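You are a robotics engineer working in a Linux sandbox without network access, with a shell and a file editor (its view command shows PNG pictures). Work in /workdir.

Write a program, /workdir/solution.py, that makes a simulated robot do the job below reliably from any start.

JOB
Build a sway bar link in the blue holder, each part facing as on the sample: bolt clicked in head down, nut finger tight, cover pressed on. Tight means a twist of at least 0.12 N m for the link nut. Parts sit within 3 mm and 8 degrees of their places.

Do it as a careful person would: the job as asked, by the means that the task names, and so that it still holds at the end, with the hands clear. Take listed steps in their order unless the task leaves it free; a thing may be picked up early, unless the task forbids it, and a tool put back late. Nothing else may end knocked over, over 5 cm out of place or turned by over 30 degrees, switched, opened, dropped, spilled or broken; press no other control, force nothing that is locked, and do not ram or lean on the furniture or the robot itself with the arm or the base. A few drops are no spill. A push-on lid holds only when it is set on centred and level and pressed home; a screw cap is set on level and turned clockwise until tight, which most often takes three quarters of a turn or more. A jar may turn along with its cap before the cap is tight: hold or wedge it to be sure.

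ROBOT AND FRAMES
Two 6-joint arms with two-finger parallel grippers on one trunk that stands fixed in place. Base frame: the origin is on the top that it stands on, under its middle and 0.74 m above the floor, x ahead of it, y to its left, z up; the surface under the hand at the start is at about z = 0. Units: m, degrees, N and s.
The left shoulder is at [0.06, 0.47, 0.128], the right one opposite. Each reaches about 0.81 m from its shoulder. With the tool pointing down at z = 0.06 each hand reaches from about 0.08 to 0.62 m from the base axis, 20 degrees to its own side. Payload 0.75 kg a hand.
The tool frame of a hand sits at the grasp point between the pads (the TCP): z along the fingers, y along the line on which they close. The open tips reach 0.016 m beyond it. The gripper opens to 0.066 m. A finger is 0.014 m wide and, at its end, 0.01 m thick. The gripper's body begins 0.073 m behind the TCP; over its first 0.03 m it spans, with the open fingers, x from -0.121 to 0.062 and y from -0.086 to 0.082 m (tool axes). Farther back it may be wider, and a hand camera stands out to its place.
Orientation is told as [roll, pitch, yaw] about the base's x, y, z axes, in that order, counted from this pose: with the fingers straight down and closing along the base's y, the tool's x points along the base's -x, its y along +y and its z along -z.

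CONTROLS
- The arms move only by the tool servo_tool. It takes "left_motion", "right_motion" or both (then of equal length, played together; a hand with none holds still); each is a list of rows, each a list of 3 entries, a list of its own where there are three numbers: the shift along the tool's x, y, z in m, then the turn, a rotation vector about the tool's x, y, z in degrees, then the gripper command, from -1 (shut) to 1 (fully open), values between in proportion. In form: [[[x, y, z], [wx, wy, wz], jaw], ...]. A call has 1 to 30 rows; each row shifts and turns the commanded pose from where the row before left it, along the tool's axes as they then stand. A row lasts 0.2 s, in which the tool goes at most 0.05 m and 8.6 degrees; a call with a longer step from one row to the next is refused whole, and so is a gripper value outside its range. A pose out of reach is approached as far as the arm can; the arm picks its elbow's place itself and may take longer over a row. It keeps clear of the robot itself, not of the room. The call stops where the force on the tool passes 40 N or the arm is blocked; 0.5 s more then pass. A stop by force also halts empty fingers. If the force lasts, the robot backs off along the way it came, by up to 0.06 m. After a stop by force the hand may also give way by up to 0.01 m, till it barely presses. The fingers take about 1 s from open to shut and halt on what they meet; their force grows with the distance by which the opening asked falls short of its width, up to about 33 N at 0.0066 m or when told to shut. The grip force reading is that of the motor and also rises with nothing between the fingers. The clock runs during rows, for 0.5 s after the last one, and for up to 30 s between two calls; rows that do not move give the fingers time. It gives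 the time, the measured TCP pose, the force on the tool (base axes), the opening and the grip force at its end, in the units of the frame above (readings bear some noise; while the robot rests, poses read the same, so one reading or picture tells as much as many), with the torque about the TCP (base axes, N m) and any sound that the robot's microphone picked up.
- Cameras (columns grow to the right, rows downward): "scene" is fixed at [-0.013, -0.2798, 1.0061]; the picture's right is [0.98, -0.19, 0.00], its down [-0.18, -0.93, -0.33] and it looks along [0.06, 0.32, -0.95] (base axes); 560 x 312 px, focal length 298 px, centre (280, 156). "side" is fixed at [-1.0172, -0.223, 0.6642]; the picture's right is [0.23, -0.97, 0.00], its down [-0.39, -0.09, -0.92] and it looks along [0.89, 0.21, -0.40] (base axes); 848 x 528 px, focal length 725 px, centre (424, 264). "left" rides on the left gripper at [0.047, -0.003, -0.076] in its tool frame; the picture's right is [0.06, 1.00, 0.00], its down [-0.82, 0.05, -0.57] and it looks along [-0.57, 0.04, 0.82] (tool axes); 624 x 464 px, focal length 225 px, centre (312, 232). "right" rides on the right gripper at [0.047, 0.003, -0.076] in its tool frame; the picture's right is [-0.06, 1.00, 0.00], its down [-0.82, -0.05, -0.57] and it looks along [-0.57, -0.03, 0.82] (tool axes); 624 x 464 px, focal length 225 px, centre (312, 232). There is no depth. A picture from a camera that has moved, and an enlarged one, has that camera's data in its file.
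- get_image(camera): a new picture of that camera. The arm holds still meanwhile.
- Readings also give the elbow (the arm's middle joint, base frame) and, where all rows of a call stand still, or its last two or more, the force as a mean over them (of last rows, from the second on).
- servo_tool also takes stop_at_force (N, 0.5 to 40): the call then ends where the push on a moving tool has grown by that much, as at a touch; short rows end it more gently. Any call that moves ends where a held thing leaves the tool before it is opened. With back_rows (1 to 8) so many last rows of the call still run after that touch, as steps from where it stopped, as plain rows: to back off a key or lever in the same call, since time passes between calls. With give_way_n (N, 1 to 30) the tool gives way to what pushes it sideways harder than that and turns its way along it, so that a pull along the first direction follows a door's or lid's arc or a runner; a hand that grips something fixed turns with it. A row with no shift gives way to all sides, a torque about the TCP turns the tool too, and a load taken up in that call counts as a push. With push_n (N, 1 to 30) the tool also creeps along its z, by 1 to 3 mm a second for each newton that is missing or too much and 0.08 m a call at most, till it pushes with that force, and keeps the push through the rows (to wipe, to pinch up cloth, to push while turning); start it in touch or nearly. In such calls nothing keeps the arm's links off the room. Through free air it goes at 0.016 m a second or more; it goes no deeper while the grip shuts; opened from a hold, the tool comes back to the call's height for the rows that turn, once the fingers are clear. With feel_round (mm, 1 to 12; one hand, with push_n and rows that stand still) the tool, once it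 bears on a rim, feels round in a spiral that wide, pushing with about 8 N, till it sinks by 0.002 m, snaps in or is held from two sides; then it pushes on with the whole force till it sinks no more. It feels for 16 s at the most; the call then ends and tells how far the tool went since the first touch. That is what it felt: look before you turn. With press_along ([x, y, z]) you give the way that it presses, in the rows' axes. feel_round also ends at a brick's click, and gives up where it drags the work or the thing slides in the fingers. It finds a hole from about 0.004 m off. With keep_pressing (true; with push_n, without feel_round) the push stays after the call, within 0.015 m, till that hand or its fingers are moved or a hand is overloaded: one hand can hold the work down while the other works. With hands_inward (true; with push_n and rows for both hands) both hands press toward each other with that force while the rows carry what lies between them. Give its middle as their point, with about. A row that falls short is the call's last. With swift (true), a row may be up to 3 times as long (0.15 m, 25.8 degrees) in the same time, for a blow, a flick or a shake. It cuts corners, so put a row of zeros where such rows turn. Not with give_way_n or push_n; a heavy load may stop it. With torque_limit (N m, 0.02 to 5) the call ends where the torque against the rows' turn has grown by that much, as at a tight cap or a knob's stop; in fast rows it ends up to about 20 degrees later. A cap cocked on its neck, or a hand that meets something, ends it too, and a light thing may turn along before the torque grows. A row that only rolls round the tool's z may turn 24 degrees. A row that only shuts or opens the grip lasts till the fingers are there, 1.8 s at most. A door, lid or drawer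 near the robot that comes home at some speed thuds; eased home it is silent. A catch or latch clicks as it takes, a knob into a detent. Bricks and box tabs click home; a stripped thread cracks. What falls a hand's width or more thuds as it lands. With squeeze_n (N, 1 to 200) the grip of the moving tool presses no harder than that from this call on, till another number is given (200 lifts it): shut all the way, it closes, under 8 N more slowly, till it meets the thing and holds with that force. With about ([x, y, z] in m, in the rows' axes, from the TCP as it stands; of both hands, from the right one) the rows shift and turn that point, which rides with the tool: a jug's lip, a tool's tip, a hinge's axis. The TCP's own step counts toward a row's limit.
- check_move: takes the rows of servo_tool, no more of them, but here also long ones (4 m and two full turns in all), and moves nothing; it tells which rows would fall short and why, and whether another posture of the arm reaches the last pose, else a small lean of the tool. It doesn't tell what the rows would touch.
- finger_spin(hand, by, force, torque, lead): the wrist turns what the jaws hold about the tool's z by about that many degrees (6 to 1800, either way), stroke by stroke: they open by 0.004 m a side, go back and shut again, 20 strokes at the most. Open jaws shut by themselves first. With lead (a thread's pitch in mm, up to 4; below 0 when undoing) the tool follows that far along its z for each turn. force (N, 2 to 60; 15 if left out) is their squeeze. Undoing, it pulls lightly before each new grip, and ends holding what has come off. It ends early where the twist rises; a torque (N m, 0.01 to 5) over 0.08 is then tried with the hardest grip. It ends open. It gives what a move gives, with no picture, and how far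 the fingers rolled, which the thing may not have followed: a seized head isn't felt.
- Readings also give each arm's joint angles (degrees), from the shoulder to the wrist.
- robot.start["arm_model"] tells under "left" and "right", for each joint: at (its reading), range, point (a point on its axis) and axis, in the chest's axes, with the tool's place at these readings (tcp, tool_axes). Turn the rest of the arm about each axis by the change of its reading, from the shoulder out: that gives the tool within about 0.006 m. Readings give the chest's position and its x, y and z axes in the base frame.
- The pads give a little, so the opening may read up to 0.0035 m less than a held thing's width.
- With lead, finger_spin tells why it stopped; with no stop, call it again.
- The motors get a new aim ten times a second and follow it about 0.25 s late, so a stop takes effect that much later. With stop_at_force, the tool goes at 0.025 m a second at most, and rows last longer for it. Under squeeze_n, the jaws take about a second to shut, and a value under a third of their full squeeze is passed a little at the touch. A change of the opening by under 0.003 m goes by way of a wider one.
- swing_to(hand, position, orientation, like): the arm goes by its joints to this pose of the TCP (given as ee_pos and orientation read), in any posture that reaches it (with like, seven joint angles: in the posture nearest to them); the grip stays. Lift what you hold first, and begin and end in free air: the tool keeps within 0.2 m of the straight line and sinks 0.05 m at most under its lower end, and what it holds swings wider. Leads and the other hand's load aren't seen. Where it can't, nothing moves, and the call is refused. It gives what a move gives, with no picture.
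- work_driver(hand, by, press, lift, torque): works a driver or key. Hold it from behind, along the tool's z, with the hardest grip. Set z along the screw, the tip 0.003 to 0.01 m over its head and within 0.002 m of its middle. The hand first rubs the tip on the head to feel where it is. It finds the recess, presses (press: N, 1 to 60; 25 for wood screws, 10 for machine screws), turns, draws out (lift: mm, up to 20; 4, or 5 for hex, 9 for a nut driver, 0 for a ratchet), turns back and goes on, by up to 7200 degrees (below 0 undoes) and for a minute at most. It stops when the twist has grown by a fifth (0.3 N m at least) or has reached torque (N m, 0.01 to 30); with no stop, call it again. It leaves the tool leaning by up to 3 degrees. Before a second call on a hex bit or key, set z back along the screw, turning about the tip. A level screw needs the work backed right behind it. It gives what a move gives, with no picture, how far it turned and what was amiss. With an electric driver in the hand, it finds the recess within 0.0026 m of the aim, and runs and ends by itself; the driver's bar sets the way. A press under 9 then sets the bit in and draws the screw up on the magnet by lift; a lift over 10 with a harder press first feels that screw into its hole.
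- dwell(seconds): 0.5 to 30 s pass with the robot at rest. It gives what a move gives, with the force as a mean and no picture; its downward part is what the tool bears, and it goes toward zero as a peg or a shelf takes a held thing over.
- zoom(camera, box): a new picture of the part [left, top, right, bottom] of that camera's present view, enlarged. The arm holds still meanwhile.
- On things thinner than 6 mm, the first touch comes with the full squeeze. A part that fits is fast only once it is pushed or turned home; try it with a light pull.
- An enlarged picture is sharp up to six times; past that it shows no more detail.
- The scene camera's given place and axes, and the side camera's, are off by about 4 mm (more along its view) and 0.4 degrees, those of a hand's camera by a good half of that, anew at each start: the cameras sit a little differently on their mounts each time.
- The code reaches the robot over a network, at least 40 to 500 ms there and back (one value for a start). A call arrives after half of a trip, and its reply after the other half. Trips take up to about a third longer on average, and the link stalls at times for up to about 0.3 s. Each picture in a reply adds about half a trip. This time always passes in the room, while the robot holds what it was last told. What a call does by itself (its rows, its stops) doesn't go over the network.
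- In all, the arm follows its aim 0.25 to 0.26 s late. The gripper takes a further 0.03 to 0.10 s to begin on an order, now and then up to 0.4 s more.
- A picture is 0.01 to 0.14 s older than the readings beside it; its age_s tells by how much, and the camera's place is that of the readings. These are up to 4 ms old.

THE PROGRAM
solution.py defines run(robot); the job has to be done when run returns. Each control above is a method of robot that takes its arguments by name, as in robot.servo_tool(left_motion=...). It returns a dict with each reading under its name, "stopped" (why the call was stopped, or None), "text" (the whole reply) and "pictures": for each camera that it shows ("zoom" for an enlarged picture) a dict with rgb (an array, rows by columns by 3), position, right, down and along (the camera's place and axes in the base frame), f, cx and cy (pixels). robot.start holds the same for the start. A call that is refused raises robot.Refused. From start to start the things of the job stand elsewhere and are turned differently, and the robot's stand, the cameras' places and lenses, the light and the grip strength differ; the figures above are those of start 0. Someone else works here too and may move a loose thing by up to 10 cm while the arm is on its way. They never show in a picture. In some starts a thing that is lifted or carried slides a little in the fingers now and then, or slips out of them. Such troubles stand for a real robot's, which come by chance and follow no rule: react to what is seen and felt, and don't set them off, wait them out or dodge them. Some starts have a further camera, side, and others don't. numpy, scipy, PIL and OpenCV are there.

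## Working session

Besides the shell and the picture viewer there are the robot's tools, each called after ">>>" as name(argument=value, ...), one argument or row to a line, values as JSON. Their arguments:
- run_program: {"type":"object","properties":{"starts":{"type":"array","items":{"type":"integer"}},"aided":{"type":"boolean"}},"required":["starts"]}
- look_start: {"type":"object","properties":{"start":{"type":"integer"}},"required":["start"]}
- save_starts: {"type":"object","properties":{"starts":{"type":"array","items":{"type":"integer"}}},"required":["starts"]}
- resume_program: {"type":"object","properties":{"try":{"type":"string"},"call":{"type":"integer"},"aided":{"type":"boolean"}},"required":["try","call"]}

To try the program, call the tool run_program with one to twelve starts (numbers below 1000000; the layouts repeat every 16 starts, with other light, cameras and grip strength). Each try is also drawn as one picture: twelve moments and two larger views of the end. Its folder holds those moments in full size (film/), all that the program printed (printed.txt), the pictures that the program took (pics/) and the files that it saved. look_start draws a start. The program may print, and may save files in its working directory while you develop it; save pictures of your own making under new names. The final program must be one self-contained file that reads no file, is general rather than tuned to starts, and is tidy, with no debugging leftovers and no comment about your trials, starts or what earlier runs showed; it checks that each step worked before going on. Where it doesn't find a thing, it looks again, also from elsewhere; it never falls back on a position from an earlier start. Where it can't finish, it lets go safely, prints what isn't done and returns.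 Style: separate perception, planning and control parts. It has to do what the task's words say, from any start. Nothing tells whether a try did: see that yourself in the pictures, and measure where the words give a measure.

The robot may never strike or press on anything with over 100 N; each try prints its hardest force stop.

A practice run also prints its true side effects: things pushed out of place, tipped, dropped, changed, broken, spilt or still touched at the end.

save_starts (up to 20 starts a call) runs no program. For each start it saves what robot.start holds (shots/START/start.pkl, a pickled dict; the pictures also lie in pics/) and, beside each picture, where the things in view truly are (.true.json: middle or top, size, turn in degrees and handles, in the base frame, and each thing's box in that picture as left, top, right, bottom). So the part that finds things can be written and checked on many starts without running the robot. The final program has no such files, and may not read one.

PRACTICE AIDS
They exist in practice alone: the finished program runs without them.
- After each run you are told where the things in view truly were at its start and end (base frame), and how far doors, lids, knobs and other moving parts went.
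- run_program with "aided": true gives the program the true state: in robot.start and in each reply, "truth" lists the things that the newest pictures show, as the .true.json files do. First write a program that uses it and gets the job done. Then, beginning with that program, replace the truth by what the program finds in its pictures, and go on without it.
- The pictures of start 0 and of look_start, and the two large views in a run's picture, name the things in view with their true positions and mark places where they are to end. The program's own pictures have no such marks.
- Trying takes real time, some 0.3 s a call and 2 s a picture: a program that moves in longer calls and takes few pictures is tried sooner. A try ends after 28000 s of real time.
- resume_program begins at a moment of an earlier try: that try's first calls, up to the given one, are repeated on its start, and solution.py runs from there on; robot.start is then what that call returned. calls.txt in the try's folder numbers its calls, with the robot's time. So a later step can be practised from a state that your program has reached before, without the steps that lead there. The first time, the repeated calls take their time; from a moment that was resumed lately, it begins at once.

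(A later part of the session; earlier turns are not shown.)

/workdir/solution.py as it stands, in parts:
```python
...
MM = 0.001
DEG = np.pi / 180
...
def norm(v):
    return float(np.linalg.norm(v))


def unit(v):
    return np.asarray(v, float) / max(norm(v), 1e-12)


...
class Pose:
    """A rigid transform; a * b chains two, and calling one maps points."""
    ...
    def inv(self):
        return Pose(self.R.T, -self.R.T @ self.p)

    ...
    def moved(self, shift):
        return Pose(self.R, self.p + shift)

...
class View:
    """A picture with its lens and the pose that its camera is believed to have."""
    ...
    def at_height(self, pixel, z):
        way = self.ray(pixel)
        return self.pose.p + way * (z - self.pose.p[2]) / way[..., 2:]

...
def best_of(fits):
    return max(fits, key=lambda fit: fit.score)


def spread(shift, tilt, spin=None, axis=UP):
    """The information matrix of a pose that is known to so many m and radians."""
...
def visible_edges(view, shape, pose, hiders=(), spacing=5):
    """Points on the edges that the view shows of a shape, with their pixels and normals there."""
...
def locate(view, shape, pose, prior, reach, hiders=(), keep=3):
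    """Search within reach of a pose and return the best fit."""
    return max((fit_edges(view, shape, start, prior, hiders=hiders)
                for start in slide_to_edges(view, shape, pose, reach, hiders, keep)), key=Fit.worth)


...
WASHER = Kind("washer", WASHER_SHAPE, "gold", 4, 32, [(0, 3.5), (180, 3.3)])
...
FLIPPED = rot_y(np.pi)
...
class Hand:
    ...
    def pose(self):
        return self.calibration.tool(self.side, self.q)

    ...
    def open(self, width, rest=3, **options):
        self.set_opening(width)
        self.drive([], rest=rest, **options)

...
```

```bash
cd /workdir; cp tmp/solution_066.py solution.py; n=$(grep -n TROUBLE runs/067_start256/notes.txt | head -1 | cut -d: -f1); sed -n "$((n-10)),$((n+16))p" runs/067_start256/notes.txt | cut -c1-230; echo; grep -A8 "TAKE washer ('nut board'" runs/067_start266/notes.txt | cut -c1-200; cat src/j_plan.py | sed -n 1,210p
```

```text
[152] down [ -0.4    0.17 -62.81]
[153] down [ -0.08   0.21 -82.37]
[158] sight 0.83 399 [-0.11  1.25  0.37 -0.08  0.07 -0.  ] [ 70.38 -51.42  32.97]
[158] CHECKPOINT step 2 t=308
[160] examined bushing [  56.99 -184.92    9.93] [0.02 0.03 1.  ] -> [  58.28 -182.73   10.41] [-0.  0.  1.] [(0.71, 0), (0.71, 0), (0.37, 133), (0.36, 85), (0.32, 175)]
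[160] TAKE bushing None right cost 0.5 clearance 7 bite 7.0 axis [ 0.01  0.17 -0.99]
[162] refit bushing 0.66 [-0.05 -0.27  0.59 -0.08 -0.03 -0.  ] [  58.23 -183.     11.  ]
[164] refit bushing 0.63 [ 0.11  0.26  0.1   0.01 -0.   -0.  ] [  58.34 -182.74   11.1 ]
[165] settled 1 [-0.81  0.81  1.03] 0.93 [ 0.36  0.58 -0.54] drift [0.   0.   0.   0.03 0.   0.  ] [-0.4  -0.03  0.14  0.17 -0.08 -0.62]
[168] STOPPED stops so far: 1, the hardest at 40 N | stopped in row 2 (right hand): the force on the tool passed its limit at 40 N (the readings are from after the stop); the commanded pose is now the measured one
[168] TROUBLE the right arm was stopped: stopped in row 2 (right hand): the force on the tool passed its limit at 40 N (the readings are from after the stop); the commanded pose is now the measured one
[181] board nut board 0.2710598635757242 0.725459901888144 [-0.  0. -0.]
[181] sample 0.9595917 1.3157891 [ 0.3  -0.14] [ 0.29 -0.14  0.  ] 90.0340503671654 0.5291273289608147
[181]    seen cover [  69.94 -342.95   17.24] [-0.01  0.03  1.  ] 0.54 0.91
[181]    seen spacer [  89.4  -346.13   27.51] [-0.13 -0.09  0.99] 0.29 0.4
[181]    seen spacer [ 278.84 -266.2    27.51] [-0.1   0.07  0.99] 0.52 0.31
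[181]    seen spacer [ 281.63 -258.01   27.42] [0.02 0.08 1.  ] 0.46 0.33
[181]    seen spacer [ 278.79 -240.29   27.32] [-0.09  0.04  0.99] 0.5 0.35
[181]    seen spacer [  74.69 -181.1    27.7 ] [-0.03  0.05  1.  ] 0.35 0.28
[181]    seen spacer [ 43.75 -34.57  15.88] [-0.57 -0.82 -0.09] 0.3 0.49
[181]    seen spacer [100.53 198.97  36.37] [-0.08 -0.19  0.98] 0.43 0.54
[181]    seen spacer [ 76.07 -53.84  35.65] [-0.11  0.04  0.99] 0.46 0.63
[181]    seen spacer [  74.7  -181.11   27.76] [-0.03  0.05  1.  ] 0.35 0.64
[181]    seen spacer [  72.39 -230.41   36.52] [-0.   0.1  1. ] 0.38 0.7
[181]    seen spacer [  93.25 -288.56   36.62] [0.01 0.12 0.99] 0.45 0.72
[183] examined bushing [  58.34 -182.74   11.1 ] [-0.  0.  1.] -> [  57.76 -180.01   10.43] [-0. -0.  1.] [(0.69, 0), (0.69, 0), (0.34, 92), (0.35, 75), (0.34, 176)]
[183] TAKE bushing None right cost 0.5 clearance 7 bite 7.0 axis [-0.04  0.17 -0.98]

[99] TAKE washer ('nut board', 1) right cost 0.6 clearance 7 bite 6.0 axis [ 0.    0.17 -0.98]
[103] refit washer 0.75 [-0.08  2.09 -0.49 -0.22  0.12  0.  ] [ 170.74 -141.62   22.01]
[105] refit washer 0.69 [ 0.28 -0.25  0.52  0.04  0.03  0.  ] [ 171.02 -141.87   22.53]
[105] settled 0 [0.39 0.27 0.4 ] 0.39 [ 0.15  0.11 -0.04] drift [0. 0. 0. 0. 0. 0.] [-0.02  0.    0.07  0.2  -0.15 -0.3 ]
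[106] settled 0 [-0.12  0.24  0.18] 0.24 [-0.02  0.03  0.18] drift [0. 0. 0. 0. 0. 0.] [-0.02  0.01  0.04  0.22 -0.11 -0.36]
[107] gripped 32.0 [-0.07 -0.68 -1.12]
[109] load 0.67 [-0.5   0.01 -0.11 -0.53 -0.16  0.12] [1.46 0.01 9.47] [-10.12  -0.46 -56.39]
[109] OFFER right cost 0.9 [83.74 27.56 56.85 -1.12 85.48  3.73]
[109] CHECKPOINT held washer t=207
--
[200] TAKE washer ('nut board', 2) right cost 0.5 clearance 7 bite 3.8 axis [ 0.1   0.14 -0.98]
[204] refit washer 0.61 [ 0.33  1.61 -0.43 -0.5   0.08 -0.  ] [ 230.9  -211.95   17.17]
[206] refit washer 0.6 [ 0.27  0.2   0.24  0.1  -0.07  0.  ] [ 231.17 -211.75   17.41]
[206] settled 0 [ 0.09 -0.13  1.3 ] 0.53 [-0.08 -0.    0.11] drift [0. 0. 0. 0. 0. 0.] [ 0.03 -0.08  0.06  0.    0.02  0.  ]
[208] settled 1 [0.46 0.51 0.78] 0.44 [ 0.08 -0.18  0.13] drift [ 0.    0.    0.   -0.03 -0.05  0.04] [ 0.03 -0.07  0.04 -0.03 -0.06 -0.  ]
[209] gripped 31.5 [ 0.66 -0.61 -0.45]
[211] load 0.65 [-0.36 -0.02 -0.5  -0.35 -0.27 -0.02] [ 2.38 -0.02 11.93] [10.34 -0.07 56.36]
[211] OFFER right cost 0.9 [83.52 27.38 57.64 -0.57 84.6   3.52]
[211] CHECKPOINT held washer t=376


# ======================================================================
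# Planning: the steps of the job
# ======================================================================

BOLT_TOP, NUT_HEIGHT, THREAD_PITCH = 0.186, 0.1773, 1.5 * MM


def bolt_end(point):
    return Pose(None, flat(point) + (BOLT_TOP - BOLT_END.high[2]) * UP)


class Step:
    """A part's place on the link: the way that its axis faces and the height (mm) of its middle. Its mouth, so far
    up from its middle, meets what it goes into or onto at the height of the entry."""

    def __init__(self, kind, facing, height, entry=BOLT_TOP / MM, mouth=None):
        self.kind, self.facing, self.height, self.entry = kind, facing, height * MM, entry * MM
        self.mouth = -kind.half if mouth is None else mouth * MM

    def target(self, point):
        """The shape at the top of the link that the part is aimed at, and its pose over a point."""
        return (NUT.shape, Pose(None, flat(point) + NUT_HEIGHT * UP)) if self.kind is COVER else (BOLT_END, bolt_end(point))

    @property
    def headroom(self):
        """How far the mouth has to be over the entry for the whole part to be higher than the bolt's tip."""
        return 0.0 if self.kind is BOLT else BOLT_TOP - self.entry + self.mouth + self.kind.half

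    def ups(self, pose):
        """The ends of a part at a pose that may point up on the link."""
        return [pose.axis, -pose.axis] if self.kind.two_ended else [self.facing * pose.axis]

    def up_in_hand(self, pose):
        return min(self.ups(pose), key=lambda up: up[2])

    def tilt(self, pose):
        return min(angle_between(up, UP) for up in self.ups(pose))

    def seat(self, holder):
        return Pose(holder.R @ (FLIPPED if self.facing < 0 else rot_z(30 * DEG)), holder.p + self.height * UP)


STEPS = [Step(BOLT, 1, 104, entry=29),
         Step(WASHER, 1, 32.6), Step(BUSHING, 1, 41.2), Step(BUSHING, -1, 61.4), Step(WASHER, -1, 70, mouth=1.5),
         Step(SPACER, 1, 101),
         Step(WASHER, 1, 132), Step(BUSHING, 1, 140.7), Step(BUSHING, -1, 161), Step(WASHER, -1, 169.7, mouth=1.5),
         Step(NUT, 1, NUT_HEIGHT / MM), Step(COVER, 1, 181.7, entry=181.3)]


def first_step(kind):
    return next(step for step in STEPS if step.kind is kind)


# ======================================================================
# Planning: where the hands go
# ======================================================================

PARKED = {side: Pose(grip_axes(0), (0.27, SHOULDER[side][1], 0.28)) for side in SIDES}
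YAWS = np.arange(-180, 180, 10) * DEG
PAD_X = 2 * MM
HOLDS = {WASHER: (0, 6), BUSHING: (0, 7), SPACER: (-8, 8), BOLT: (40, 8), NUT: (0, 2.5), COVER: (0, 4)}
LEANS = [np.array(group) * DEG for group in ((10,), (0, 20, -15, 30, -30), (40, -40, 50, -50, 60, -60))]
LOOKOUT_STANDS = [(0.03, 0), (0, 0), (0.06, 0), (0.03, 0.04), (0.03, -0.03), (0.1, 0), (0, 0.08), (0, 0.03, 25), (0, 0.03, 40)]
TABLE_PITCHES = np.array([-35, 55]) * DEG


class Stuck(Exception):
    """A step of the job cannot be done as things stand."""


class Halted(Stuck):
    """A move was cut short."""


def other_side(side):
    return SIDES[side == "left"]


def waist_toward(side, point):
    way = point - SHOULDER[side]
    return float(np.arctan2(way[1], way[0]))


def strain(q):
    """How awkward a posture is: with the wrist wound up or straight, or the arm stretched."""
    return (q[5] / 2.2) ** 2 + q[3] ** 2 + 0.3 / q[4] + 0.5 / (q[2] - 21 * DEG) - 0.3


def nut_grasp(nut, yaw):
    """The pose, turned by about yaw, that has the fingers on two flats of the nut on the bolt."""
    return Pose(grip_axes(yaw + wrap(nut.yaw + 30 * DEG - yaw, 60 * DEG)), nut.p + (TIP_Z - 2 * MM) * UP)


def is_shallow(load, least):
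    """Whether a load lies across the fingers with its axis less than so far back from their tips."""
    (x, _, z), (across, _, along) = load.pose.p, load.pose.axis
    return abs(across) > 0.7 and TIP_Z - z - (PAD_X - x) * along / across < least


def is_mountable(load):
    """Whether a load is held well across its axis; the nut on two flats and square to the wrist's axis, and the bolt
    with its head in the camera's view."""
    if load.kind is NUT:
        return abs(load.pose.axis[2]) > np.cos(8 * DEG) and abs(wrap(load.pose.yaw - 30 * DEG, 60 * DEG)) < 15 * DEG
    if load.kind is BOLT and load.pose(-BOLT.half * UP)[0] > 65 * MM:
        return False
    return abs(load.pose.axis[1]) < 0.7 and not is_shallow(load, 0.5 * MM)


def search_spiral(sight_line):
    """Shifts at which to try for a hole; they reach farther along a level line of sight, as a camera judges depth poorly."""
    along = unit(flat(sight_line))
    axes = np.column_stack([-along * (1 + 2.5 * (along @ unit(sight_line)) ** 4), np.cross(UP, along), UP])
    return [axes @ (0.32 * MM * np.sqrt(k) * heading(2.4 * (k - 1))) for k in range(12)]


def lowest(balls):
    return float((balls[:, 2] - balls[:, 3]).min())


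class Grasp:
    """How a hand takes a part: the fingertips reach by bite past a point that lies so far up the part's axis."""

    def __init__(self, side, part, up, R, clearance):
        self.side, self.part, self.up, self.R, self.clearance = side, part, up, R, clearance
        self.along, self.bite = (x * MM for x in HOLDS[part.kind])
        self.by_ends, self.cost = abs(up @ R[:, 1]) > 0.9, np.inf
        self.width = 2 * part.kind.half if self.by_ends else part.kind.width
        self.hold = (self.bite + 2.5 * MM) * UP if self.by_ends else self.along * up

    @property
    def pinch(self):
        return np.array([0 if self.part.kind is NUT else PAD_X, 0, TIP_Z - self.bite])

    @property
    def tool(self):
        return Pose(self.R, self.part.pose.p + self.hold - self.R @ self.pinch)

    @property
    def load(self):
        return Part(self.part.kind, self.tool.inv * self.part.pose, 0.0)

    @property
    def opening(self):
        return self.width + 2 * self.clearance

    @property
    def hover(self):
        """How far back the hand waits, with its fingertips short of the part, before it closes in."""
        behind = self.bite + (self.part.kind.half - self.along) * abs(self.up @ self.R[:, 2])
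        return max(45 * MM, behind + 15 * MM)

    def backed(self, distance):
        return self.tool.moved(-distance * self.R[:, 2])

    def clear_floor(self, floor):
        tips = self.tool([(x, y * self.opening / 2, TIP_Z) for x in (-3.5 * MM, 8 * MM) for y in (-1, 1)])
        self.bite -= max(0.0, floor + 1.8 * MM - tips[:, 2].min()) / max(-self.R[2, 2], 0.3)

    def rate(self, space):
        """Whether the way in is free; if so, set a cost that grows as room gets scarce and the posture awkward."""
        way = [self.backed(d) for d in (0, 8 * MM, 20 * MM, self.hover)]
        if self.bite > 1.4 * MM and space.gap(way) > 0:
            room = min(space.without_floors().gap(way[::2]), 14 * MM) + 0.8 * self.clearance
            self.cost = (20 * MM - room) / (5 * MM) + strain(space.reach(self.tool)) + 6 * abs(self.R[2, 1])
            self.cost += max(0.0, 20 * MM - space.leeways(way).min()) / (6 * MM)
            self.cost += max(0.0, 3 * MM - self.bite) / MM
            if self.part.kind is SPACER:
                sight_line = self.tool(HAND_CAMERA[self.side]) - self.part.pose.p
                self.cost += 3 * max(0.0, 1 - angle_between(sight_line, self.up) / (16 * DEG))
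        return self.cost < np.inf


class Offer:
    """How a hand presents its load for a step: upright, with the tool turned by about yaw and the mouth at a place."""

    def __init__(self, load, step, holder, yaw):
        self.load, self.step, self.seat, self.yaw = load, step, step.seat(holder), yaw
        self.place, self.cost = holder.p + step.entry * UP, np.inf

    @property
    def mouth(self):
        return self.load.pose.p + self.step.mouth * self.step.up_in_hand(self.load.pose)

    def tool(self, height=0.0):
        R = grip_axes(self.yaw)
        R = turn_onto(R @ self.step.up_in_hand(self.load.pose), UP) @ R
        if self.step.kind is BOLT:
            R = rot_z(wrap(self.seat.yaw - Pose(R @ self.load.pose.R).yaw, 60 * DEG)) @ R
        return Pose(R, self.place + height * UP - R @ self.mouth)


class Planner:
    def __init__(self, scene, hands):
        self.scene, self.hands, self.failed_grasps = scene, hands, []

    def balls(self, width, load=None):
        return np.vstack([gripper_balls(width)] + ([load.balls] if load else []))

    def space(self, side, width=None, load=None, but=(), alone=True):
        """The room of an arm whose fingers are so far apart and hold the load; alone, as if the other were parked."""
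        far = self.hands[other_side(side)]
        q = joints_for(far.side, PARKED[far.side]) if alone else far.true_joints
        arm = [Cloud(placed(self.balls(far.width, far.load), tool_at(far.side, q)), 5 * MM, "other hand"),
               Cloud(arm_balls(far.side, q), 10 * MM, "other arm")]
        width = self.hands[side].width if width is None else width
        return Space(side, self.scene.blocks(but) + arm, self.balls(width, load))
```

```bash
cd /workdir; cat src/k_hand.py; grep -n "WASHER\b" src/d_models.py | head; grep -n -A22 "^class Kind" src/d_models.py; grep -n -A14 "^def fingertips" src/*.py
```

```text
# ======================================================================
# Control: one arm
# ======================================================================

SHOULDER_ONLY = np.eye(6)[1]


class Link:
    """Passes calls on to the robot, and keeps what its microphone picks up."""

    def __init__(self, robot):
        self.robot, self.start, self.sounds = robot, robot.start, []

    def __call__(self, control, **arguments):
        try:
            reply = getattr(self.robot, control)(**arguments)
        except self.robot.Refused as refusal:
            raise Stuck(f"{control} was refused: {refusal}") from None
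        for line in reply["text"].splitlines():
            if line.startswith("heard:"):
                self.sounds += re.findall(r"[a-z]+", line[6:])
                note('HEARD', line)
        return reply

    def latched(self, since=0):
        """Whether the last catch that was heard, from a count of sounds on, snapped in rather than popped out."""
        return [sound for sound in self.sounds[since:] if sound in ("snap", "pop")][-1:] == ["snap"]


class Hand:
    """Moves one arm by true poses, allowing for the lag that weight and friction leave in its joints."""

    def __init__(self, link, side, calibration):
        self.link, self.side, self.calibration = link, side, calibration
        self.jaw, self.load, self.drift, self.adrift = 1.0, None, np.zeros(6), False
        self.read(link.start)
        self.aim = self.q + self.lag(self.q, 0)

    def read(self, reply):
        self.q = self.calibration.joints(reply, self.side)
        self.width = float(reply[self.side + "_width"])
        self.posture = [float(angle) for angle in reply[self.side + "_joint angles"]]
        self.force = np.array(reply[self.side + "_force"], float)  #D
        self.torque = np.array(reply[self.side + "_wrist_torque"], float)  #D
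        return reply

    @property
    def pose(self):
        return self.calibration.tool(self.side, self.q)

    @property
    def true_joints(self):
        return self.q + self.calibration.slip(self.side)

    @property
    def parked(self):
        return norm(self.pose.p - PARKED[self.side].p) < 0.05

    @property
    def holds(self):
        return self.load is not None and self.width > self.load.kind.width - 5 * MM

    @property
    def opening(self):
        return (self.jaw + 1) / 2 * FULL_WIDTH

    def read_joints(self, pose):
        q = joints_for(self.side, pose)
        if q is None:
            raise Stuck(f"a pose lies beyond the {self.side} arm's reach")
        return q - self.calibration.slip(self.side)

    @staticmethod
    def play(q):
        """Half the range of commands over which friction holds each joint."""
        return np.array([0.15, 0.3 + 2.05 * wrist_radius(q), 0.45, 0.15, 0.2, 0.15]) * DEG

    def lag(self, q, way):
        """Command less reading at which each joint slips forward (way 1), slips back (-1) or holds best (0)."""
        sag = np.array([0, 3.4 * wrist_radius(q) - 0.2, 0.38, 0, 0, 0]) * DEG
        return self.drift + way * self.play(q) - sag

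    def holding(self):
        """The ways that keep each joint safely at rest for the least change of its command."""
        play = self.play(self.q)
        safe = np.maximum(1 - 0.7 * DEG / play, 0)
        return np.clip((self.aim - self.q - self.lag(self.q, 0)) / play, -safe, safe)

    def learn_drift(self, before, way):
        """After a move in free air, correct the lag by where the joints came to rest."""
        play, strain = self.play(self.q), self.aim - self.q - self.lag(self.q, 0)
        slipped = ((self.q - before) * way > 0.06 * DEG) & (np.abs(way) == 1)
        surplus = strain - np.where(slipped, way * play, np.clip(strain, -play, play))
        self.drift = np.clip(self.drift + 0.4 * surplus, -1.5 * DEG, 1.5 * DEG)

    def rows(self, joints):
        """The servo's rows that lead from each posture to the next."""
        poses = [tool_at(self.side, q) for q in joints]
        moves = [a.inv * b for a, b in zip(poses, poses[1:])]
        return [[move.p.tolist(), (rotvec(move.R) / DEG).tolist(), self.jaw] for move in moves]

    def may_reach(self, poses):
        """Whether the robot lets the tool go through some poses, which it does not close to its own body."""
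        goals = [self.read_joints(pose) for pose in poses]
        for goal in goals:
            rows = self.rows([*np.linspace(self.aim, goals[0], 8), goal])
            if re.search(rf"\b{len(rows)} \(", self.link("check_move", **{self.side + "_motion": rows})["text"]):
                note('barred', tool_at(self.side, goal).p * 1000, goal / DEG)
                return False
        return True

    def drive(self, aims, step=0.04, rest=0, **options):
        """Take the commanded joints through the aims, then stand still for so many rows, and longer near the arm's
        full stretch, where the servo is slow to arrive."""
        joints = [self.aim]
        for aim in aims:
            last = joints[-1]
            shift, turn = 5 * np.linalg.norm([row[:2] for row in self.rows(np.linspace(last, aim, 6))], axis=2).max(0)
            count = max(stride(last, aim) / step, shift / step, turn / 7, np.abs(aim - last).max() / (7 * DEG))
            joints += list(np.linspace(last, aim, int(count) + 2)[1:])
        joints += [joints[-1]] * (rest + int(np.clip((54 * DEG - joints[-1][2]) / (3 * DEG), 0, 8)))
        while len(joints) > 1:
            rows = self.rows(joints[:31])
            reply = self.read(self.link("servo_tool", **{self.side + "_motion": rows}, **options))
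            if reply["stopped"] or "out of reach" in reply["text"]:
                note('STOPPED', brief(reply))
                self.aim, self.adrift = self.q + self.lag(self.q, 0), True
                raise Halted(f"the {self.side} arm was stopped: {reply['stopped'] or 'out of reach'}")
            joints = joints[len(rows):]
            self.aim = joints[0]

    def anchor(self):
        """In free air, set the commanded pose to a known one."""
        self.drift, self.adrift = np.zeros(6), False
        self.aim = self.q + self.lag(self.q, 0)
        pose = tool_at(self.side, self.aim).moved(-self.calibration.footing[self.side])
        angles = Rotation.from_matrix(pose.R @ DOWN).as_euler("xyz", degrees=True)
        self.read(self.link("swing_to", hand=self.side, position=pose.p.tolist(), orientation=angles.tolist(),
                            like=self.posture))

    def through(self, joints, step, free=True):
        """Go through postures as they are read, each joint led by the lag that its way of turning calls for."""
        aims, way = [], None
        for a, b in zip(joints, joints[1:]):
            last, way = way, np.clip((b - a) * LEVERS / (0.1 * stride(a, b) + 1e-9), -1, 1)
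            if last is None or np.abs(way - last).max() > 0.7:
                aims.append(a + self.lag(a, way))
            aims.append(b + self.lag(b, way))
        self.drive(aims, step)
        if free:
            self.learn_drift(joints[-2], way)

    def follow(self, path, pace=1.0):
        """Go along true joint waypoints."""
        self.through([q - self.calibration.slip(self.side) for q in path], 0.04 * pace)

    def slide(self, goal, step=0.01, free=True):
        """Go straight to a pose."""
        start = self.pose
        shares = np.linspace(0, 1, int(norm(goal.p - start.p) / 0.015) + 2)
        self.through([self.read_joints(start.toward(goal, share)) for share in shares], step, free)

    def open(self, width, rest=3, **options):
        self.set_opening(width)
        self.drive([], rest=rest, **options)

    def set_opening(self, width):
        """Have the fingers go to a width during the next move."""
        self.jaw = float(np.clip(2 * width / FULL_WIDTH - 1, -1, 1))

    def nudge(self, turn, rest=0):
        """Slowly turn some joints and hold the others; returns the way that each was led."""
        way = np.where(turn != 0, np.sign(turn), self.holding())
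        self.drive([self.q + turn + self.lag(self.q, way)], 0.004, rest)
        return way

    def relax(self):
        """Command what keeps every joint where it is."""
        self.nudge(np.zeros(6))

    def raised(self, goal, height, point=(0, 0, 0)):
        """The pose from which the shoulder alone lowers a point of the tool by a height into the goal."""
        q = self.read_joints(goal) + self.calibration.slip(self.side)
        return tool_at(self.side, q + SHOULDER_ONLY * height / joint_slope(self.side, q, point)[2, 1])

    def sink(self, depth, point=(0, 0, 0)):
        """Lower a point of the tool by the shoulder alone; what stops it is pressed by about 1 N for each mm left."""
        self.nudge(-SHOULDER_ONLY * depth / joint_slope(self.side, self.true_joints, point)[2, 1], rest=1)

    def settle(self, goal, point=(0, 0, 0), within=0.5 * MM, slack=2 * MM, tries=14):
        """Nudge single joints until a point of the tool is at its place in the goal, or within slack of it on the
        shoulder's arc, or until the joints lag so far that something must be in the way. Returns how many nudges
        that took."""
        target, drift = self.read_joints(goal), self.drift
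        for attempt in range(tries):
            miss, ease = goal(point) - self.pose(point), 1 + attempt / tries
            if norm(miss) > 20 * MM:
                raise Stuck(f"the {self.side} hand does not get where it should")
            slope = joint_slope(self.side, self.true_joints, point)
            turn = np.zeros(6)
            turn[[1, 3, 4]] = np.linalg.solve(slope[:, [1, 3, 4]], miss)
            lean = angle_between(tool_at(self.side, self.true_joints + turn).axis, goal.axis)
            aside = norm(slope[:2, 3:5] @ turn[3:5])
            spin = (goal.minus(self.pose)[3:]) @ goal.axis
            if aside < within * ease and abs(miss[2]) < slack * ease and lean < 1.5 * DEG * ease and abs(spin) < 2 * DEG:
                note('settled', attempt, miss * 1000, round(aside * 1000, 2), goal.minus(self.pose)[3:] / DEG, 'drift', (self.drift - drift) / DEG, self.drift / DEG)
                return attempt
            if np.abs(self.drift - drift).max() > 0.8 * DEG:
                note('BLOCKED', attempt, miss * 1000, 'drift', (self.drift - drift) / DEG, self.drift / DEG)
                self.drift = (self.drift + drift) / 2
                self.relax()
                break
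            if lean > 1.3 * DEG * ease:
                turn = target - self.q
            turn[5] = spin * (abs(spin) > 1.2 * DEG)
            worth = np.abs(turn) * np.r_[np.linalg.norm(slope, axis=0)[:5], 1]
            turn *= worth > np.array([within, 0.7 * slack, within, 0.5 * within, 0.5 * within, 0])
            before = self.q
            self.learn_drift(before, self.nudge(turn))
            note('   nudge', miss * 1000, turn / DEG, (self.q - before) / DEG, self.drift / DEG)
        note('UNSETTLED', (goal(point) - self.pose(point)) * 1000, goal.minus(self.pose)[3:] / DEG, 'drift', (self.drift - drift) / DEG, self.drift / DEG)
        return tries

    def rise(self, height):
        """Go straight up, from wherever the arm may be in touch."""
        self.slide(self.pose.moved(height * UP), free=False)
        if self.adrift:
            self.anchor()

    def roll(self, angle):
        """Turn the wrist alone to an angle."""
        self.drive([np.r_[self.aim[:5], angle]])

    def twist(self, angle, torque):
        """Turn the wrist by an angle against a thread; returns whether the torque (N m) ended that."""
        try:
            self.drive([self.aim + angle * np.eye(6)[5]], torque_limit=torque)
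        except Halted as halt:
            note('twist', halt, self.q[5] / DEG, self.torque, self.width)
            if "torque" not in str(halt):
                raise
            return True
        return False
50:WASHER = Kind("washer", WASHER_SHAPE, "gold", 4, 32, [(0, 3.5), (180, 3.3)])
56:KINDS = (BUSHING, COVER, SPACER, WASHER, NUT, BOLT)
59:SHARED_PEGS = [(BUSHING, Pose(FLIPPED, (0.035, 0.065, 0.0293))), (WASHER, Pose(None, (0.035, 0, 0.0225))),
60:               (WASHER, Pose(FLIPPED, (-0.03, -0.065, 0.0176)))]
41:class Kind:
42-    """A kind of part: its shape and colour, and the (tilt in degrees, height in mm) at which it can lie."""
43-
44-    def __init__(self, name, shape, colour, count, width, rests, two_ended=False):
45-        self.name, self.shape, self.colour, self.count = name, shape, colour, count
46-        self.width, self.rests, self.two_ended = width * MM, rests, two_ended
47-        self.radius, self.half = max(shape.high[:2]), shape.high[2]
48-
49-
50-WASHER = Kind("washer", WASHER_SHAPE, "gold", 4, 32, [(0, 3.5), (180, 3.3)])
51-BUSHING = Kind("bushing", BUSHING_SHAPE, "red", 4, 27, [(0, 10), (180, 10), (90, 13.5), (65, 13), (30, 14), (125, 14)])
52-SPACER = Kind("spacer", SPACER_SHAPE, "black", 1, 15, [(0, 27.5), (90, 7.5)], two_ended=True)
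53-COVER = Kind("cover", COVER_SHAPE, "yellow", 1, 25, [(0, 8.5), (180, 8.3), (90, 12.5)])
54-NUT = Kind("nut", NUT_SHAPE, "steel", 1, 17, [(0, 4), (90, 8.5)], two_ended=True)
55-BOLT = Kind("bolt", BOLT_SHAPE, "steel", 1, 10, [(91, 6.5)])
56-KINDS = (BUSHING, COVER, SPACER, WASHER, NUT, BOLT)
57-FLIPPED = rot_y(np.pi)
58-FIXTURES = {"holder": HOLDER, "bolt board": BOLT_BOARD, "nut board": NUT_BOARD}
59-SHARED_PEGS = [(BUSHING, Pose(FLIPPED, (0.035, 0.065, 0.0293))), (WASHER, Pose(None, (0.035, 0, 0.0225))),
60-               (WASHER, Pose(FLIPPED, (-0.03, -0.065, 0.0176)))]
61-PEGGED = {"bolt board": SHARED_PEGS + [(BOLT, Pose(None, (-0.03, 0.065, 0.091)))],
62-          "nut board": SHARED_PEGS + [(NUT, Pose(None, (-0.03, 0.065, 0.023)))], "holder": []}
63-STUDS = {"holder": [(0, 0, 12, 29), (0, 42, 7, 14), (0, -42, 7, 14)],
src/d_models.py:73:def fingertips(width):
src/d_models.py-74-    """The outline that the hand's camera shows of its two fingertips, in the tool's frame."""
src/d_models.py-75-    outline = np.array([(12.9, 8.9, -5.3), (7.6, 1.85, 16.7), (7.6, 0, 16.7), (-2.8, 0, 16.7), (-8.1, 1.55, -5.3)])
src/d_models.py-76-    return Shape([Wire((outline + [0, width / MM / 2, 0]) * [1, sign, 1]) for sign in (-1, 1)])
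src/d_models.py-77-
src/d_models.py-78-
src/d_models.py-79-def fingers(width):
src/d_models.py-80-    """A shape that holds both fingers, in the tool's frame."""
src/d_models.py-81-    def section(sign, x_low, x_high, y_low, y_high):
src/d_models.py-82-        corners = [(x_high, y_low), (x_high, y_high), (x_low, y_high), (x_low, y_low)]
src/d_models.py-83-        return [(x, sign * (y + width / MM / 2)) for x, y in corners][::sign]
src/d_models.py-84-    return Shape([Prism(section(sign, -25.5, 30.5, 5.8, 34), -73, 17.2, section(sign, -3.2, 8.0, -0.4, 2.4))
src/d_models.py-85-                  for sign in (-1, 1)])
```

```bash
cd /workdir; sed -n 210,330p src/j_plan.py; sed -n 1,40p src/d_models.py | grep -n "WASHER_SHAPE\|TIP_Z\|BOARD\|def board\|peg" ; sed -n 63,72p src/d_models.py; grep -n "^TIP_Z\|TIP_Z.*=" src/a*.py; grep -h "TAKE washer" runs/06[0-7]*/notes.txt runs/05[5-9]*/notes.txt 2>/dev/null| awk '{print $6,$13}' | sort | uniq -c | sort -k1nr | head -20
```

```text
    def route(self, hand, goal, berth):
        """Joint waypoints to a goal, and the share of the berth that there was room for on the way."""
        space = self.space(hand.side, max(hand.width, hand.opening), hand.load, alone=False)
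        for share in (1, 0.5, 0.25) if space.gap([goal]) > -2 * MM else ():
            path = space.route(hand.true_joints, space.reach(goal), share * berth)
            if path:
                return path, share
        raise Stuck(f"the {hand.side} arm finds no free way")

    def blindness(self, side, tool, part):
        """How poorly a hand's camera would see a part: the share that is hidden, and more where looks have failed."""
        eye, points = tool(HAND_CAMERA[side]), part.balls[:, :3]
        rays = points[:, None] + np.linspace(0, 1, 40)[:, None] * (eye - points)[:, None]
        hidden = np.zeros(len(points), bool)
        for block in self.scene.screens(part):
            hidden |= (block.distance(rays) < -block.berth).any(1)
        failed = sum(angle_between(flat(way), flat(eye - part.pose.p)) < 35 * DEG for way in self.scene.failed_looks(part))
        return hidden.mean() + 0.5 * failed

    def lookouts(self, side, point, turn, pitch, distance, berth):
        """Poses from which the hand's camera looks at a point, turned about so far from the arm's own way."""
        space, waist = self.space(side, FULL_WIDTH), waist_toward(side, point)

        def lookout(yaw, back, more, lean=0):
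            R = rot_z(waist) @ rot_y(lean * DEG) @ grip_axes(yaw, pitch)
            return Pose(R, point - back * heading(waist) - R[:, 2] * (distance + more))

        for change in np.array([0, 15, -15, 30, -30, 50, -50, 70, -70, 100, -100]) * DEG:
            poses = (lookout(turn + change, *stand) for stand in LOOKOUT_STANDS)
            yield from islice((pose for pose in poses if space.gap([pose]) > berth and space.leeways([pose]) > 15 * MM), 1)

    def choose(self, step):
        """The waiting part that is best turned for a step."""
        def cost(part):
            tilt = step.tilt(part.pose)
            return tilt + 0.4 * len(self.scene.failed_looks(part)) + (0.3 * np.sign(tilt - 1) if part.peg else 0)
        return min(self.scene.waiting(step.kind), key=cost, default=None)

    def free_grasps(self, side, part, up, orientations, clearances, ledge=0.0):
        """The grasps of a part, with the tool in any of some orientations, that have a free way in; the best first.
        The fingertips stay over the floor, or over a ledge that is so much higher."""
        floor, found = self.scene.floor(part.pose.p), []
        floor += np.clip(lowest(part.balls) - floor, -1 * MM, 2 * MM) + ledge
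        for clearance in clearances:
            grasps = [Grasp(side, part, up, R, clearance) for R in orientations if R[2, 2] < -0.45 and abs(R[2, 1]) < 0.45]
            space = self.space(side, grasps[0].opening if grasps else 0, but=[part])
            space.blocks = [b for b in space.blocks if norm(b.pose.p - part.pose.p) < b.reach + 0.5]
            for grasp in grasps:
                grasp.clear_floor(floor)
                if grasp.rate(space):
                    grasp.cost += 3 * self.blindness(side, grasp.backed(grasp.hover), part)
                    found.append(grasp)
        return sorted(found, key=lambda grasp: grasp.cost)

    def grasps(self, side, part, up, leans, nut_turn=60):
        """The free ways to grasp a part across; up is the end of its axis that the tool comes from, but for the lean."""
        level, turns = rot_z(np.arctan2(up[1], up[0])) @ rot_y(angle_between(up, UP)), YAWS
        if part.kind is NUT:
            level, turns = turn_onto(part.pose.axis, up) @ part.pose.R, np.arange(-150, 181, nut_turn) * DEG
        orientations = [level @ grip_axes(turn, lean) for lean in leans for turn in turns]
        return self.free_grasps(side, part, up, orientations, (7 * MM, 4 * MM))

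    def end_grasps(self, side, part, up):
        """The free ways to grasp the lying spacer by its two ends, which serve only to move it."""
        if part.kind is not SPACER or abs(up[2]) > 0.3:
            return []
        orientations = [grip_axes(np.arctan2(up[1], up[0]) + 90 * DEG, lean) for lean in np.arange(-50, 51, 10) * DEG]
        clearances = (5 * MM, 3 * MM, 2 * MM)
        return [grasp for ledge in (0, 8.5 * MM) for grasp in self.free_grasps(side, part, up, orientations, clearances, ledge)]

    def is_allowed(self, grasp):
        """Whether a grasp has not failed before and, with some room to spare, keeps clear of the arm's own foot."""
        tool, inward = grasp.tool, flat(SHOULDER[grasp.side] - grasp.tool.p)
        if any(norm(tool.p - bad.p) < 10 * MM and norm(tool.minus(bad)[3:]) < 15 * DEG for bad in self.failed_grasps):
            return False
        return norm(inward) > 0.27 or self.hands[grasp.side].may_reach(
            [grasp.backed(distance).moved(5 * MM * unit(inward)) for distance in (grasp.hover, grasp.hover / 2, -2 * MM)])

    def offer(self, side, load, step):
        """The easiest way for an arm to present a load, if there is one."""
        if not is_mountable(load):
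            return None
        space = self.space(side, load.kind.width + 10 * MM)
        offers = [Offer(load, step, self.scene.fixture("holder"), yaw) for yaw in YAWS]
        for offer in offers:
            gap = space.gap([offer.tool(height) for height in (-8 * MM, 0, 10 * MM)])
            if gap > 0:
                offer.cost = strain(space.reach(offer.tool(5 * MM))) + max(0.0, 1 - gap / 0.02)
        best = min(offers, key=lambda offer: offer.cost)
        return best if best.cost < np.inf else None

    def direct_grasp(self, part, step):
        """The best grasp with which a part can be mounted without being set down again."""
        rated = []
        for leans in [(0,)] if part.kind is NUT else LEANS:
            for side, up, lean in product(SIDES, step.ups(part.pose), leans):
                for grasp in islice(filter(self.is_allowed, self.grasps(side, part, up, [lean])), 1):
                    offer = not is_shallow(grasp.load, 3 * MM) and self.offer(side, grasp.load, step)
                    if offer:
                        rated.append((grasp.cost + offer.cost + abs(lean - 10 * DEG) + self.idle(side), grasp))
            if rated and min(cost for cost, _ in rated) < 4:
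                break
        return min(rated, key=lambda pair: pair[0])[1] if rated else None

    def idle(self, side):
        return 0.3 * self.hands[side].parked

    def turning_grasp(self, part, step):
        """The best grasp for setting a part down again, turned as far as can be toward the step's facing; the spacer,
        which may as well lie as stand, only has to be held safely."""
        def cost(grasp):
            if part.kind is SPACER:
                return grasp.cost + 2 * grasp.by_ends + max(0.0, (8 if grasp.by_ends else 5) * MM - grasp.bite) / (0.5 * MM)
            up = step.up_in_hand(grasp.load.pose)
            left = min(angle_between(grip_axes(0, pitch) @ up, UP) for pitch in np.linspace(*TABLE_PITCHES, 19))
            return grasp.cost + left / (4 * DEG)
        leans = np.array([0, 15, -15, 25, -25, 35, -35, 45, -45, 55, -55, 75, -75, 90, -90]) * DEG
        grasps = [grasp for side in SIDES for up in (part.pose.axis, -part.pose.axis) if up[2] > -0.5
                  for grasp in self.grasps(side, part, up, leans, nut_turn=30) + self.end_grasps(side, part, up)]
        return next(filter(self.is_allowed, sorted(grasps, key=cost)), None)
13:def peg(at, top):
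17:WASHER_SHAPE = Shape([Lathe([(5.46, -3.56), (12.6, -3.56), (16.62, 0.53), (16.62, 3.52), (15.34, 3.52), (12.29, -1.55),
35:BOARD = Shape([Prism(rectangle(140, 210), 0, 9)])
37:BOLT_BOARD = Shape(BOARD.solids + BOLT_CUP.solids + [peg((-30, 0), 33), peg((35, -65), 25)])
38:NUT_BOARD = Shape(BOARD.solids + [peg((-30, 0), 25), post(8, 9, 11.5, (35, -65))])
STUDS = {"holder": [(0, 0, 12, 29), (0, 42, 7, 14), (0, -42, 7, 14)],
         "bolt board": [(-30, 65, 14, 34), (35, 65, 6, 33), (35, 0, 6, 26), (-30, -65, 6, 26), (-30, 0, 7, 33), (35, -65, 7, 25)],
         "nut board": [(-30, 65, 6, 26), (35, 65, 6, 33), (35, 0, 6, 26), (-30, -65, 6, 26), (-30, 0, 7, 25), (35, -65, 8, 12)]}
SAMPLE = Shape([Prism(rectangle(78, 78), 0, 20), Placed(COVER_SHAPE, Pose(None, (0, 0, 0.1795)))])
SAMPLE_BULK = Shape([Prism(rectangle(82, 82), 0, 22), post(20, 22, 192)])
POLE = Shape([Prism(hexagon(38), 95, 600, hexagon(38, (-184, 0))), post(52, 0, 50), post(42, 50, 85), post(30, 85, 112)])
ARM_FOOT = Shape([post(112, 0, 20), post(66, 20, 200), Prism(np.array(rectangle(140, 104)) - (135, 0), 0, 72)])
TIP_Z = 16.7 * MM


     79 1) 6.0
     72 2) 3.8
      7 2) 3.5
      2 cost [
      1 cost [-0.05
```

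```bash
cd /workdir; cat > tmp/t3.py <<'E'
import sys,json;sys.path.insert(0,'/workdir')
from solution import *
np.set_printoptions(precision=1,suppress=True)
def load(d,i):
    j=json.load(open(f'/workdir/runs/{d}/pics/{i:03d}_zoom.json'));j['rgb']=cv2.imread(f'/workdir/runs/{d}/pics/{i:03d}_zoom.png')[:,:,::-1]
    return View(j)
out=[]
for i in (446,449,467,469):
    v=load('066_start266',i)
    p=v.at_height(v.size/2,0.0176);pose=Pose(FLIPPED,p)
    prior = spread((5 * MM, 5 * MM, 5 * MM), 6 * DEG, 20 * DEG)
    fits=[locate(v,WASHER.shape,pose.moved(d*MM*unit(p-v.pose.p)),prior,8*MM) for d in (-12,-6,0,6,12)]
    for f in fits: print(i,round(f.score,2),f.pose.p*1000,f.pose.axis*57,'cam',v.pose.inv(f.pose.p)*1000, norm(f.pose.p-v.pose.p)*1000, v.pose.p*1000)
    f=best_of(fits);im=v.rgb[:,:,::-1].copy()
    for u in visible_edges(v,WASHER.shape,f.pose,())[1]: cv2.circle(im,(int(u[0]),int(u[1])),1,(0,255,0),-1)
    out.append(im)
cv2.imwrite('tmp/o.png',np.vstack([np.hstack(out[:2]),np.hstack(out[2:])]))
E
timeout 100 python3 tmp/t3.py; cat runs/066_start266/pics/449_zoom.json | head -c 700
```

```text
446 0.29 [ 234.5 -223.3   24.6] [  0.4  -1.7 -57. ] cam [  2.2 -40.7 128.2] 134.5647135864514 [ 194.7 -269.4  144.6]
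446 0.63 [ 236.3 -222.1   19.5] [  2.5  -3.5 -56.8] cam [  1.8 -42.9 133.3] 140.07141430582735 [ 194.7 -269.4  144.6]
446 0.63 [ 236.4 -222.1   19.5] [  2.6  -3.5 -56.8] cam [  1.8 -42.9 133.4] 140.08337285632274 [ 194.7 -269.4  144.6]
446 0.63 [ 236.4 -222.1   19.5] [  2.6  -3.4 -56.8] cam [  1.8 -42.9 133.4] 140.09852268387067 [ 194.7 -269.4  144.6]
446 0.22 [ 242.5 -218.2    6.4] [  2.4   4.3 -56.8] cam [ -0.1 -47.2 147.5] 154.8652982182791 [ 194.7 -269.4  144.6]
449 0.14 [ 230.6 -224.    29.3] [  1.6  -2.2 -56.9] cam [  1.8 -18.   97.2] 98.85034649509271 [ 195.8 -266.6  111.4]
449 0.59 [ 233.4 -219.4   20. ] [  2.3  -3.2 -56.9] cam [  2.8 -20.7 107.5] 109.51573976109866 [ 195.8 -266.6  111.4]
449 0.59 [ 233.4 -219.4   20. ] [  2.3  -3.2 -56.9] cam [  2.8 -20.7 107.5] 109.52501945267879 [ 195.8 -266.6  111.4]
449 0.59 [ 233.4 -219.4   20. ] [  2.3  -3.2 -56.9] cam [  2.8 -20.7 107.5] 109.53017727621531 [ 195.8 -266.6  111.4]
449 0.31 [ 234.1 -218.7   16.6] [ -0.2  -7.  -56.6] cam [  2.8 -22.4 110.7] 112.93099870006118 [ 195.8 -266.6  111.4]
467 0.34 [ 236.8 -227.2   21.1] [  0.9  -0.8 -57. ] cam [  0.2 -41.5 129.2] 135.70070191766771 [ 237.3 -282.1  145.2]
467 0.7 [ 236.9 -226.5   17.8] [  2.2  -3.9 -56.8] cam [  0.1 -43.2 132.1] 139.0054851164002 [ 237.3 -282.1  145.2]
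467 0.7 [ 236.9 -226.5   17.8] [  2.2  -3.9 -56.8] cam [  0.1 -43.2 132.1] 139.0149463984631 [ 237.3 -282.1  145.2]
467 0.7 [ 236.9 -226.5   17.8] [  2.2  -3.9 -56.8] cam [  0.1 -43.2 132.1] 139.02543553407122 [ 237.3 -282.1  145.2]
467 0.24 [ 238.1 -221.9    7.4] [  5.4   0.3 -56.7] cam [ -1.1 -46.8 142.9] 150.4144355191769 [ 237.3 -282.1  145.2]
469 0.15 [ 233.7 -227.7   28.6] [ -4.5   0.5 -56.8] cam [  3.6 -16.9  96.5] 97.98996390530668 [ 239.4 -278.9  111.9]
469 0.27 [ 234.5 -224.3   21.7] [  0.9   0.6 -57. ] cam [  2.7 -19.  103.7] 105.49901147531307 [ 239.4 -278.9  111.9]
469 0.67 [ 234.5 -223.5   18.4] [  1.8  -3.6 -56.9] cam [  2.7 -20.5 106.8] 108.77053779787443 [ 239.4 -278.9  111.9]
469 0.67 [ 234.5 -223.5   18.4] [  1.8  -3.6 -56.9] cam [  2.7 -20.5 106.8] 108.7733199457994 [ 239.4 -278.9  111.9]
469 0.23 [ 233.5 -220.7   13.5] [  0.4  -1.8 -57. ] cam [  3.6 -21.7 112.3] 114.47944931795698 [ 239.4 -278.9  111.9]
{"position": [0.1958, -0.2666, 0.1114], "right": [-0.8003, 0.5975, -0.0508], "down": [0.3998, 0.5948, 0.6974], "along": [0.4469, 0.5379, -0.7149], "f": 914.6, "cx": 293.7, "cy": 427.4, "age_s": 0.028}
```

```bash
cd /workdir; cat > tmp/t4.py <<'E'
import sys,json,glob;sys.path.insert(0,'/workdir')
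from solution import *
np.set_printoptions(precision=1,suppress=True)
def load(f):
    j=json.load(open(f));j['rgb']=cv2.imread(f[:-5]+'.png')[:,:,::-1]
    return View(j)
fs=sorted(glob.glob('runs/067_start266/pics/*_zoom.json'))
for n,f in enumerate(fs):
    j=json.load(open(f));p=np.array(j['position'])
    if norm(p[:2]-[0.23,-0.216])<0.09 and p[2]<0.2:
        v=load(f);best=[]
        for h in (0.0176,0.05,0.06):
            p=v.at_height(v.size/2,h);pose=Pose(FLIPPED,p)
            prior = spread((5 * MM, 5 * MM, 5 * MM), 6 * DEG, 20 * DEG)
            best+=[locate(v,WASHER.shape,pose.moved(d*MM*unit(p-v.pose.p)),prior,8*MM) for d in (-6,0,6)]
        b=max(best,key=lambda f:f.score)
        print(f[-13:],round(b.score,2),b.pose.p*1000,b.pose.axis*57,'cam',v.pose.inv(b.pose.p)*1000,v.pose.p*1000)
E
timeout 100 python3 tmp/t4.py; grep -n "tips\|fixture right" runs/067_start266/notes.txt | cut -c1-170; grep -h -A7 "TAKE washer ('[a-z]* board', 2)" runs/06[0-7]*/notes.txt runs/05[5-9]*/notes.txt | grep " load " | sed 's/.*\] \[\(.*\)\] \[.*/\1/' | awk '{print $3}' | sort -n | tr '\n' ' '
```

```text
126_zoom.json 0.46 [ 176.3 -150.6   27.4] [  2.9  -2.8 -56.9] cam [  1.5 -33.1 126.5] [ 169.5 -211.   143.2]
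128_zoom.json 0.38 [ 173.8 -144.6   21.1] [  3.   -2.7 -56.9] cam [  0.6 -16.4 107.3] [ 168.5 -204.9  111.2]
132_zoom.json 0.26 [ 172.8 -147.9   53.7] [  1.3  -2.8 -56.9] cam [  0.7 -13.5  95.1] [ 168.8 -202.4  132.7]
237_zoom.json 0.61 [ 235.  -220.8   19.8] [  2.5  -3.4 -56.8] cam [  1.4 -37.8 130.5] [ 192.6 -268.5  139.8]
239_zoom.json 0.6 [ 232.  -218.1   19.9] [  2.3  -3.1 -56.9] cam [  0.7 -17.6 101.2] [ 194.9 -262.5  104.7]
245_zoom.json 0.6 [ 232.1 -217.1   56.9] [  2.4  -2.8 -56.9] cam [  0.8 -11.8  91.8] [ 196.4 -260.2  130.6]
2:[13] tips left 0.79
8:[24] tips left 0.76
11:[29] tips right 0.71
12:[33] fixture right nut board doubt 28.1 score 0.68 True 2.6033066622114736 [ 26.94 -17.34  -2.06  -3.21  -4.13  -2.57]
13:[35] fixture right nut board doubt 1.5 score 0.69 True 1.726678077749112 [-1.09  0.23  0.05 -0.66  0.1  -0.04]
14:[37] fixture right nut board doubt 1.0 score 0.67 True 1.4052976851686492 [ 0.74 -0.57 -0.38 -0.19 -0.11 -0.17]
15:[39] fixture right nut board doubt 1.0 score 0.70 True 1.9424673076901846 [ 0.65  0.13  2.03 -0.09  0.06  0.04]
16:[41] fixture right nut board doubt 1.2 score 0.57 True 2.6146045789079575 [ 0.95  1.67 -1.65 -0.17 -0.3  -0.08]
17:[42] tips right 0.64
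18:[44] fixture right holder doubt 1.7 score 0.56 True 3.3222885922921264 [ 2.62  1.97 -0.2  -0.47 -1.12 -0.08]
19:[46] fixture right holder doubt 1.0 score 0.59 True 3.403940141562231 [-0.41  1.33  0.97 -0.63 -1.56  0.2 ]
11.18 11.2 11.37 11.43 11.45 11.54 11.55 11.67 11.73 11.74 11.78 11.79 11.85 11.86 11.9 11.93 11.96 12.01 12.04 12.05 12.09 12.1 12.11 12.11 12.13 12.19 12.2 12.21 12.23 12.28 12.28 12.29 12.33 12.34 12.34 12.34 12.34 12.35 12.36 12.37 12.37 12.38 12.4 12.41 12.44 12.48 12.5 12.51 12.52 12.54 12.56 12.59 12.62 12.66 12.67 12.69 12.7 12.71 12.78 12.79 12.8 12.87 12.9 12.9 12.91 12.92 12.97 13. 13. 13.01 13.16 13.3 13.31 13.38 13.57 14.16 
```

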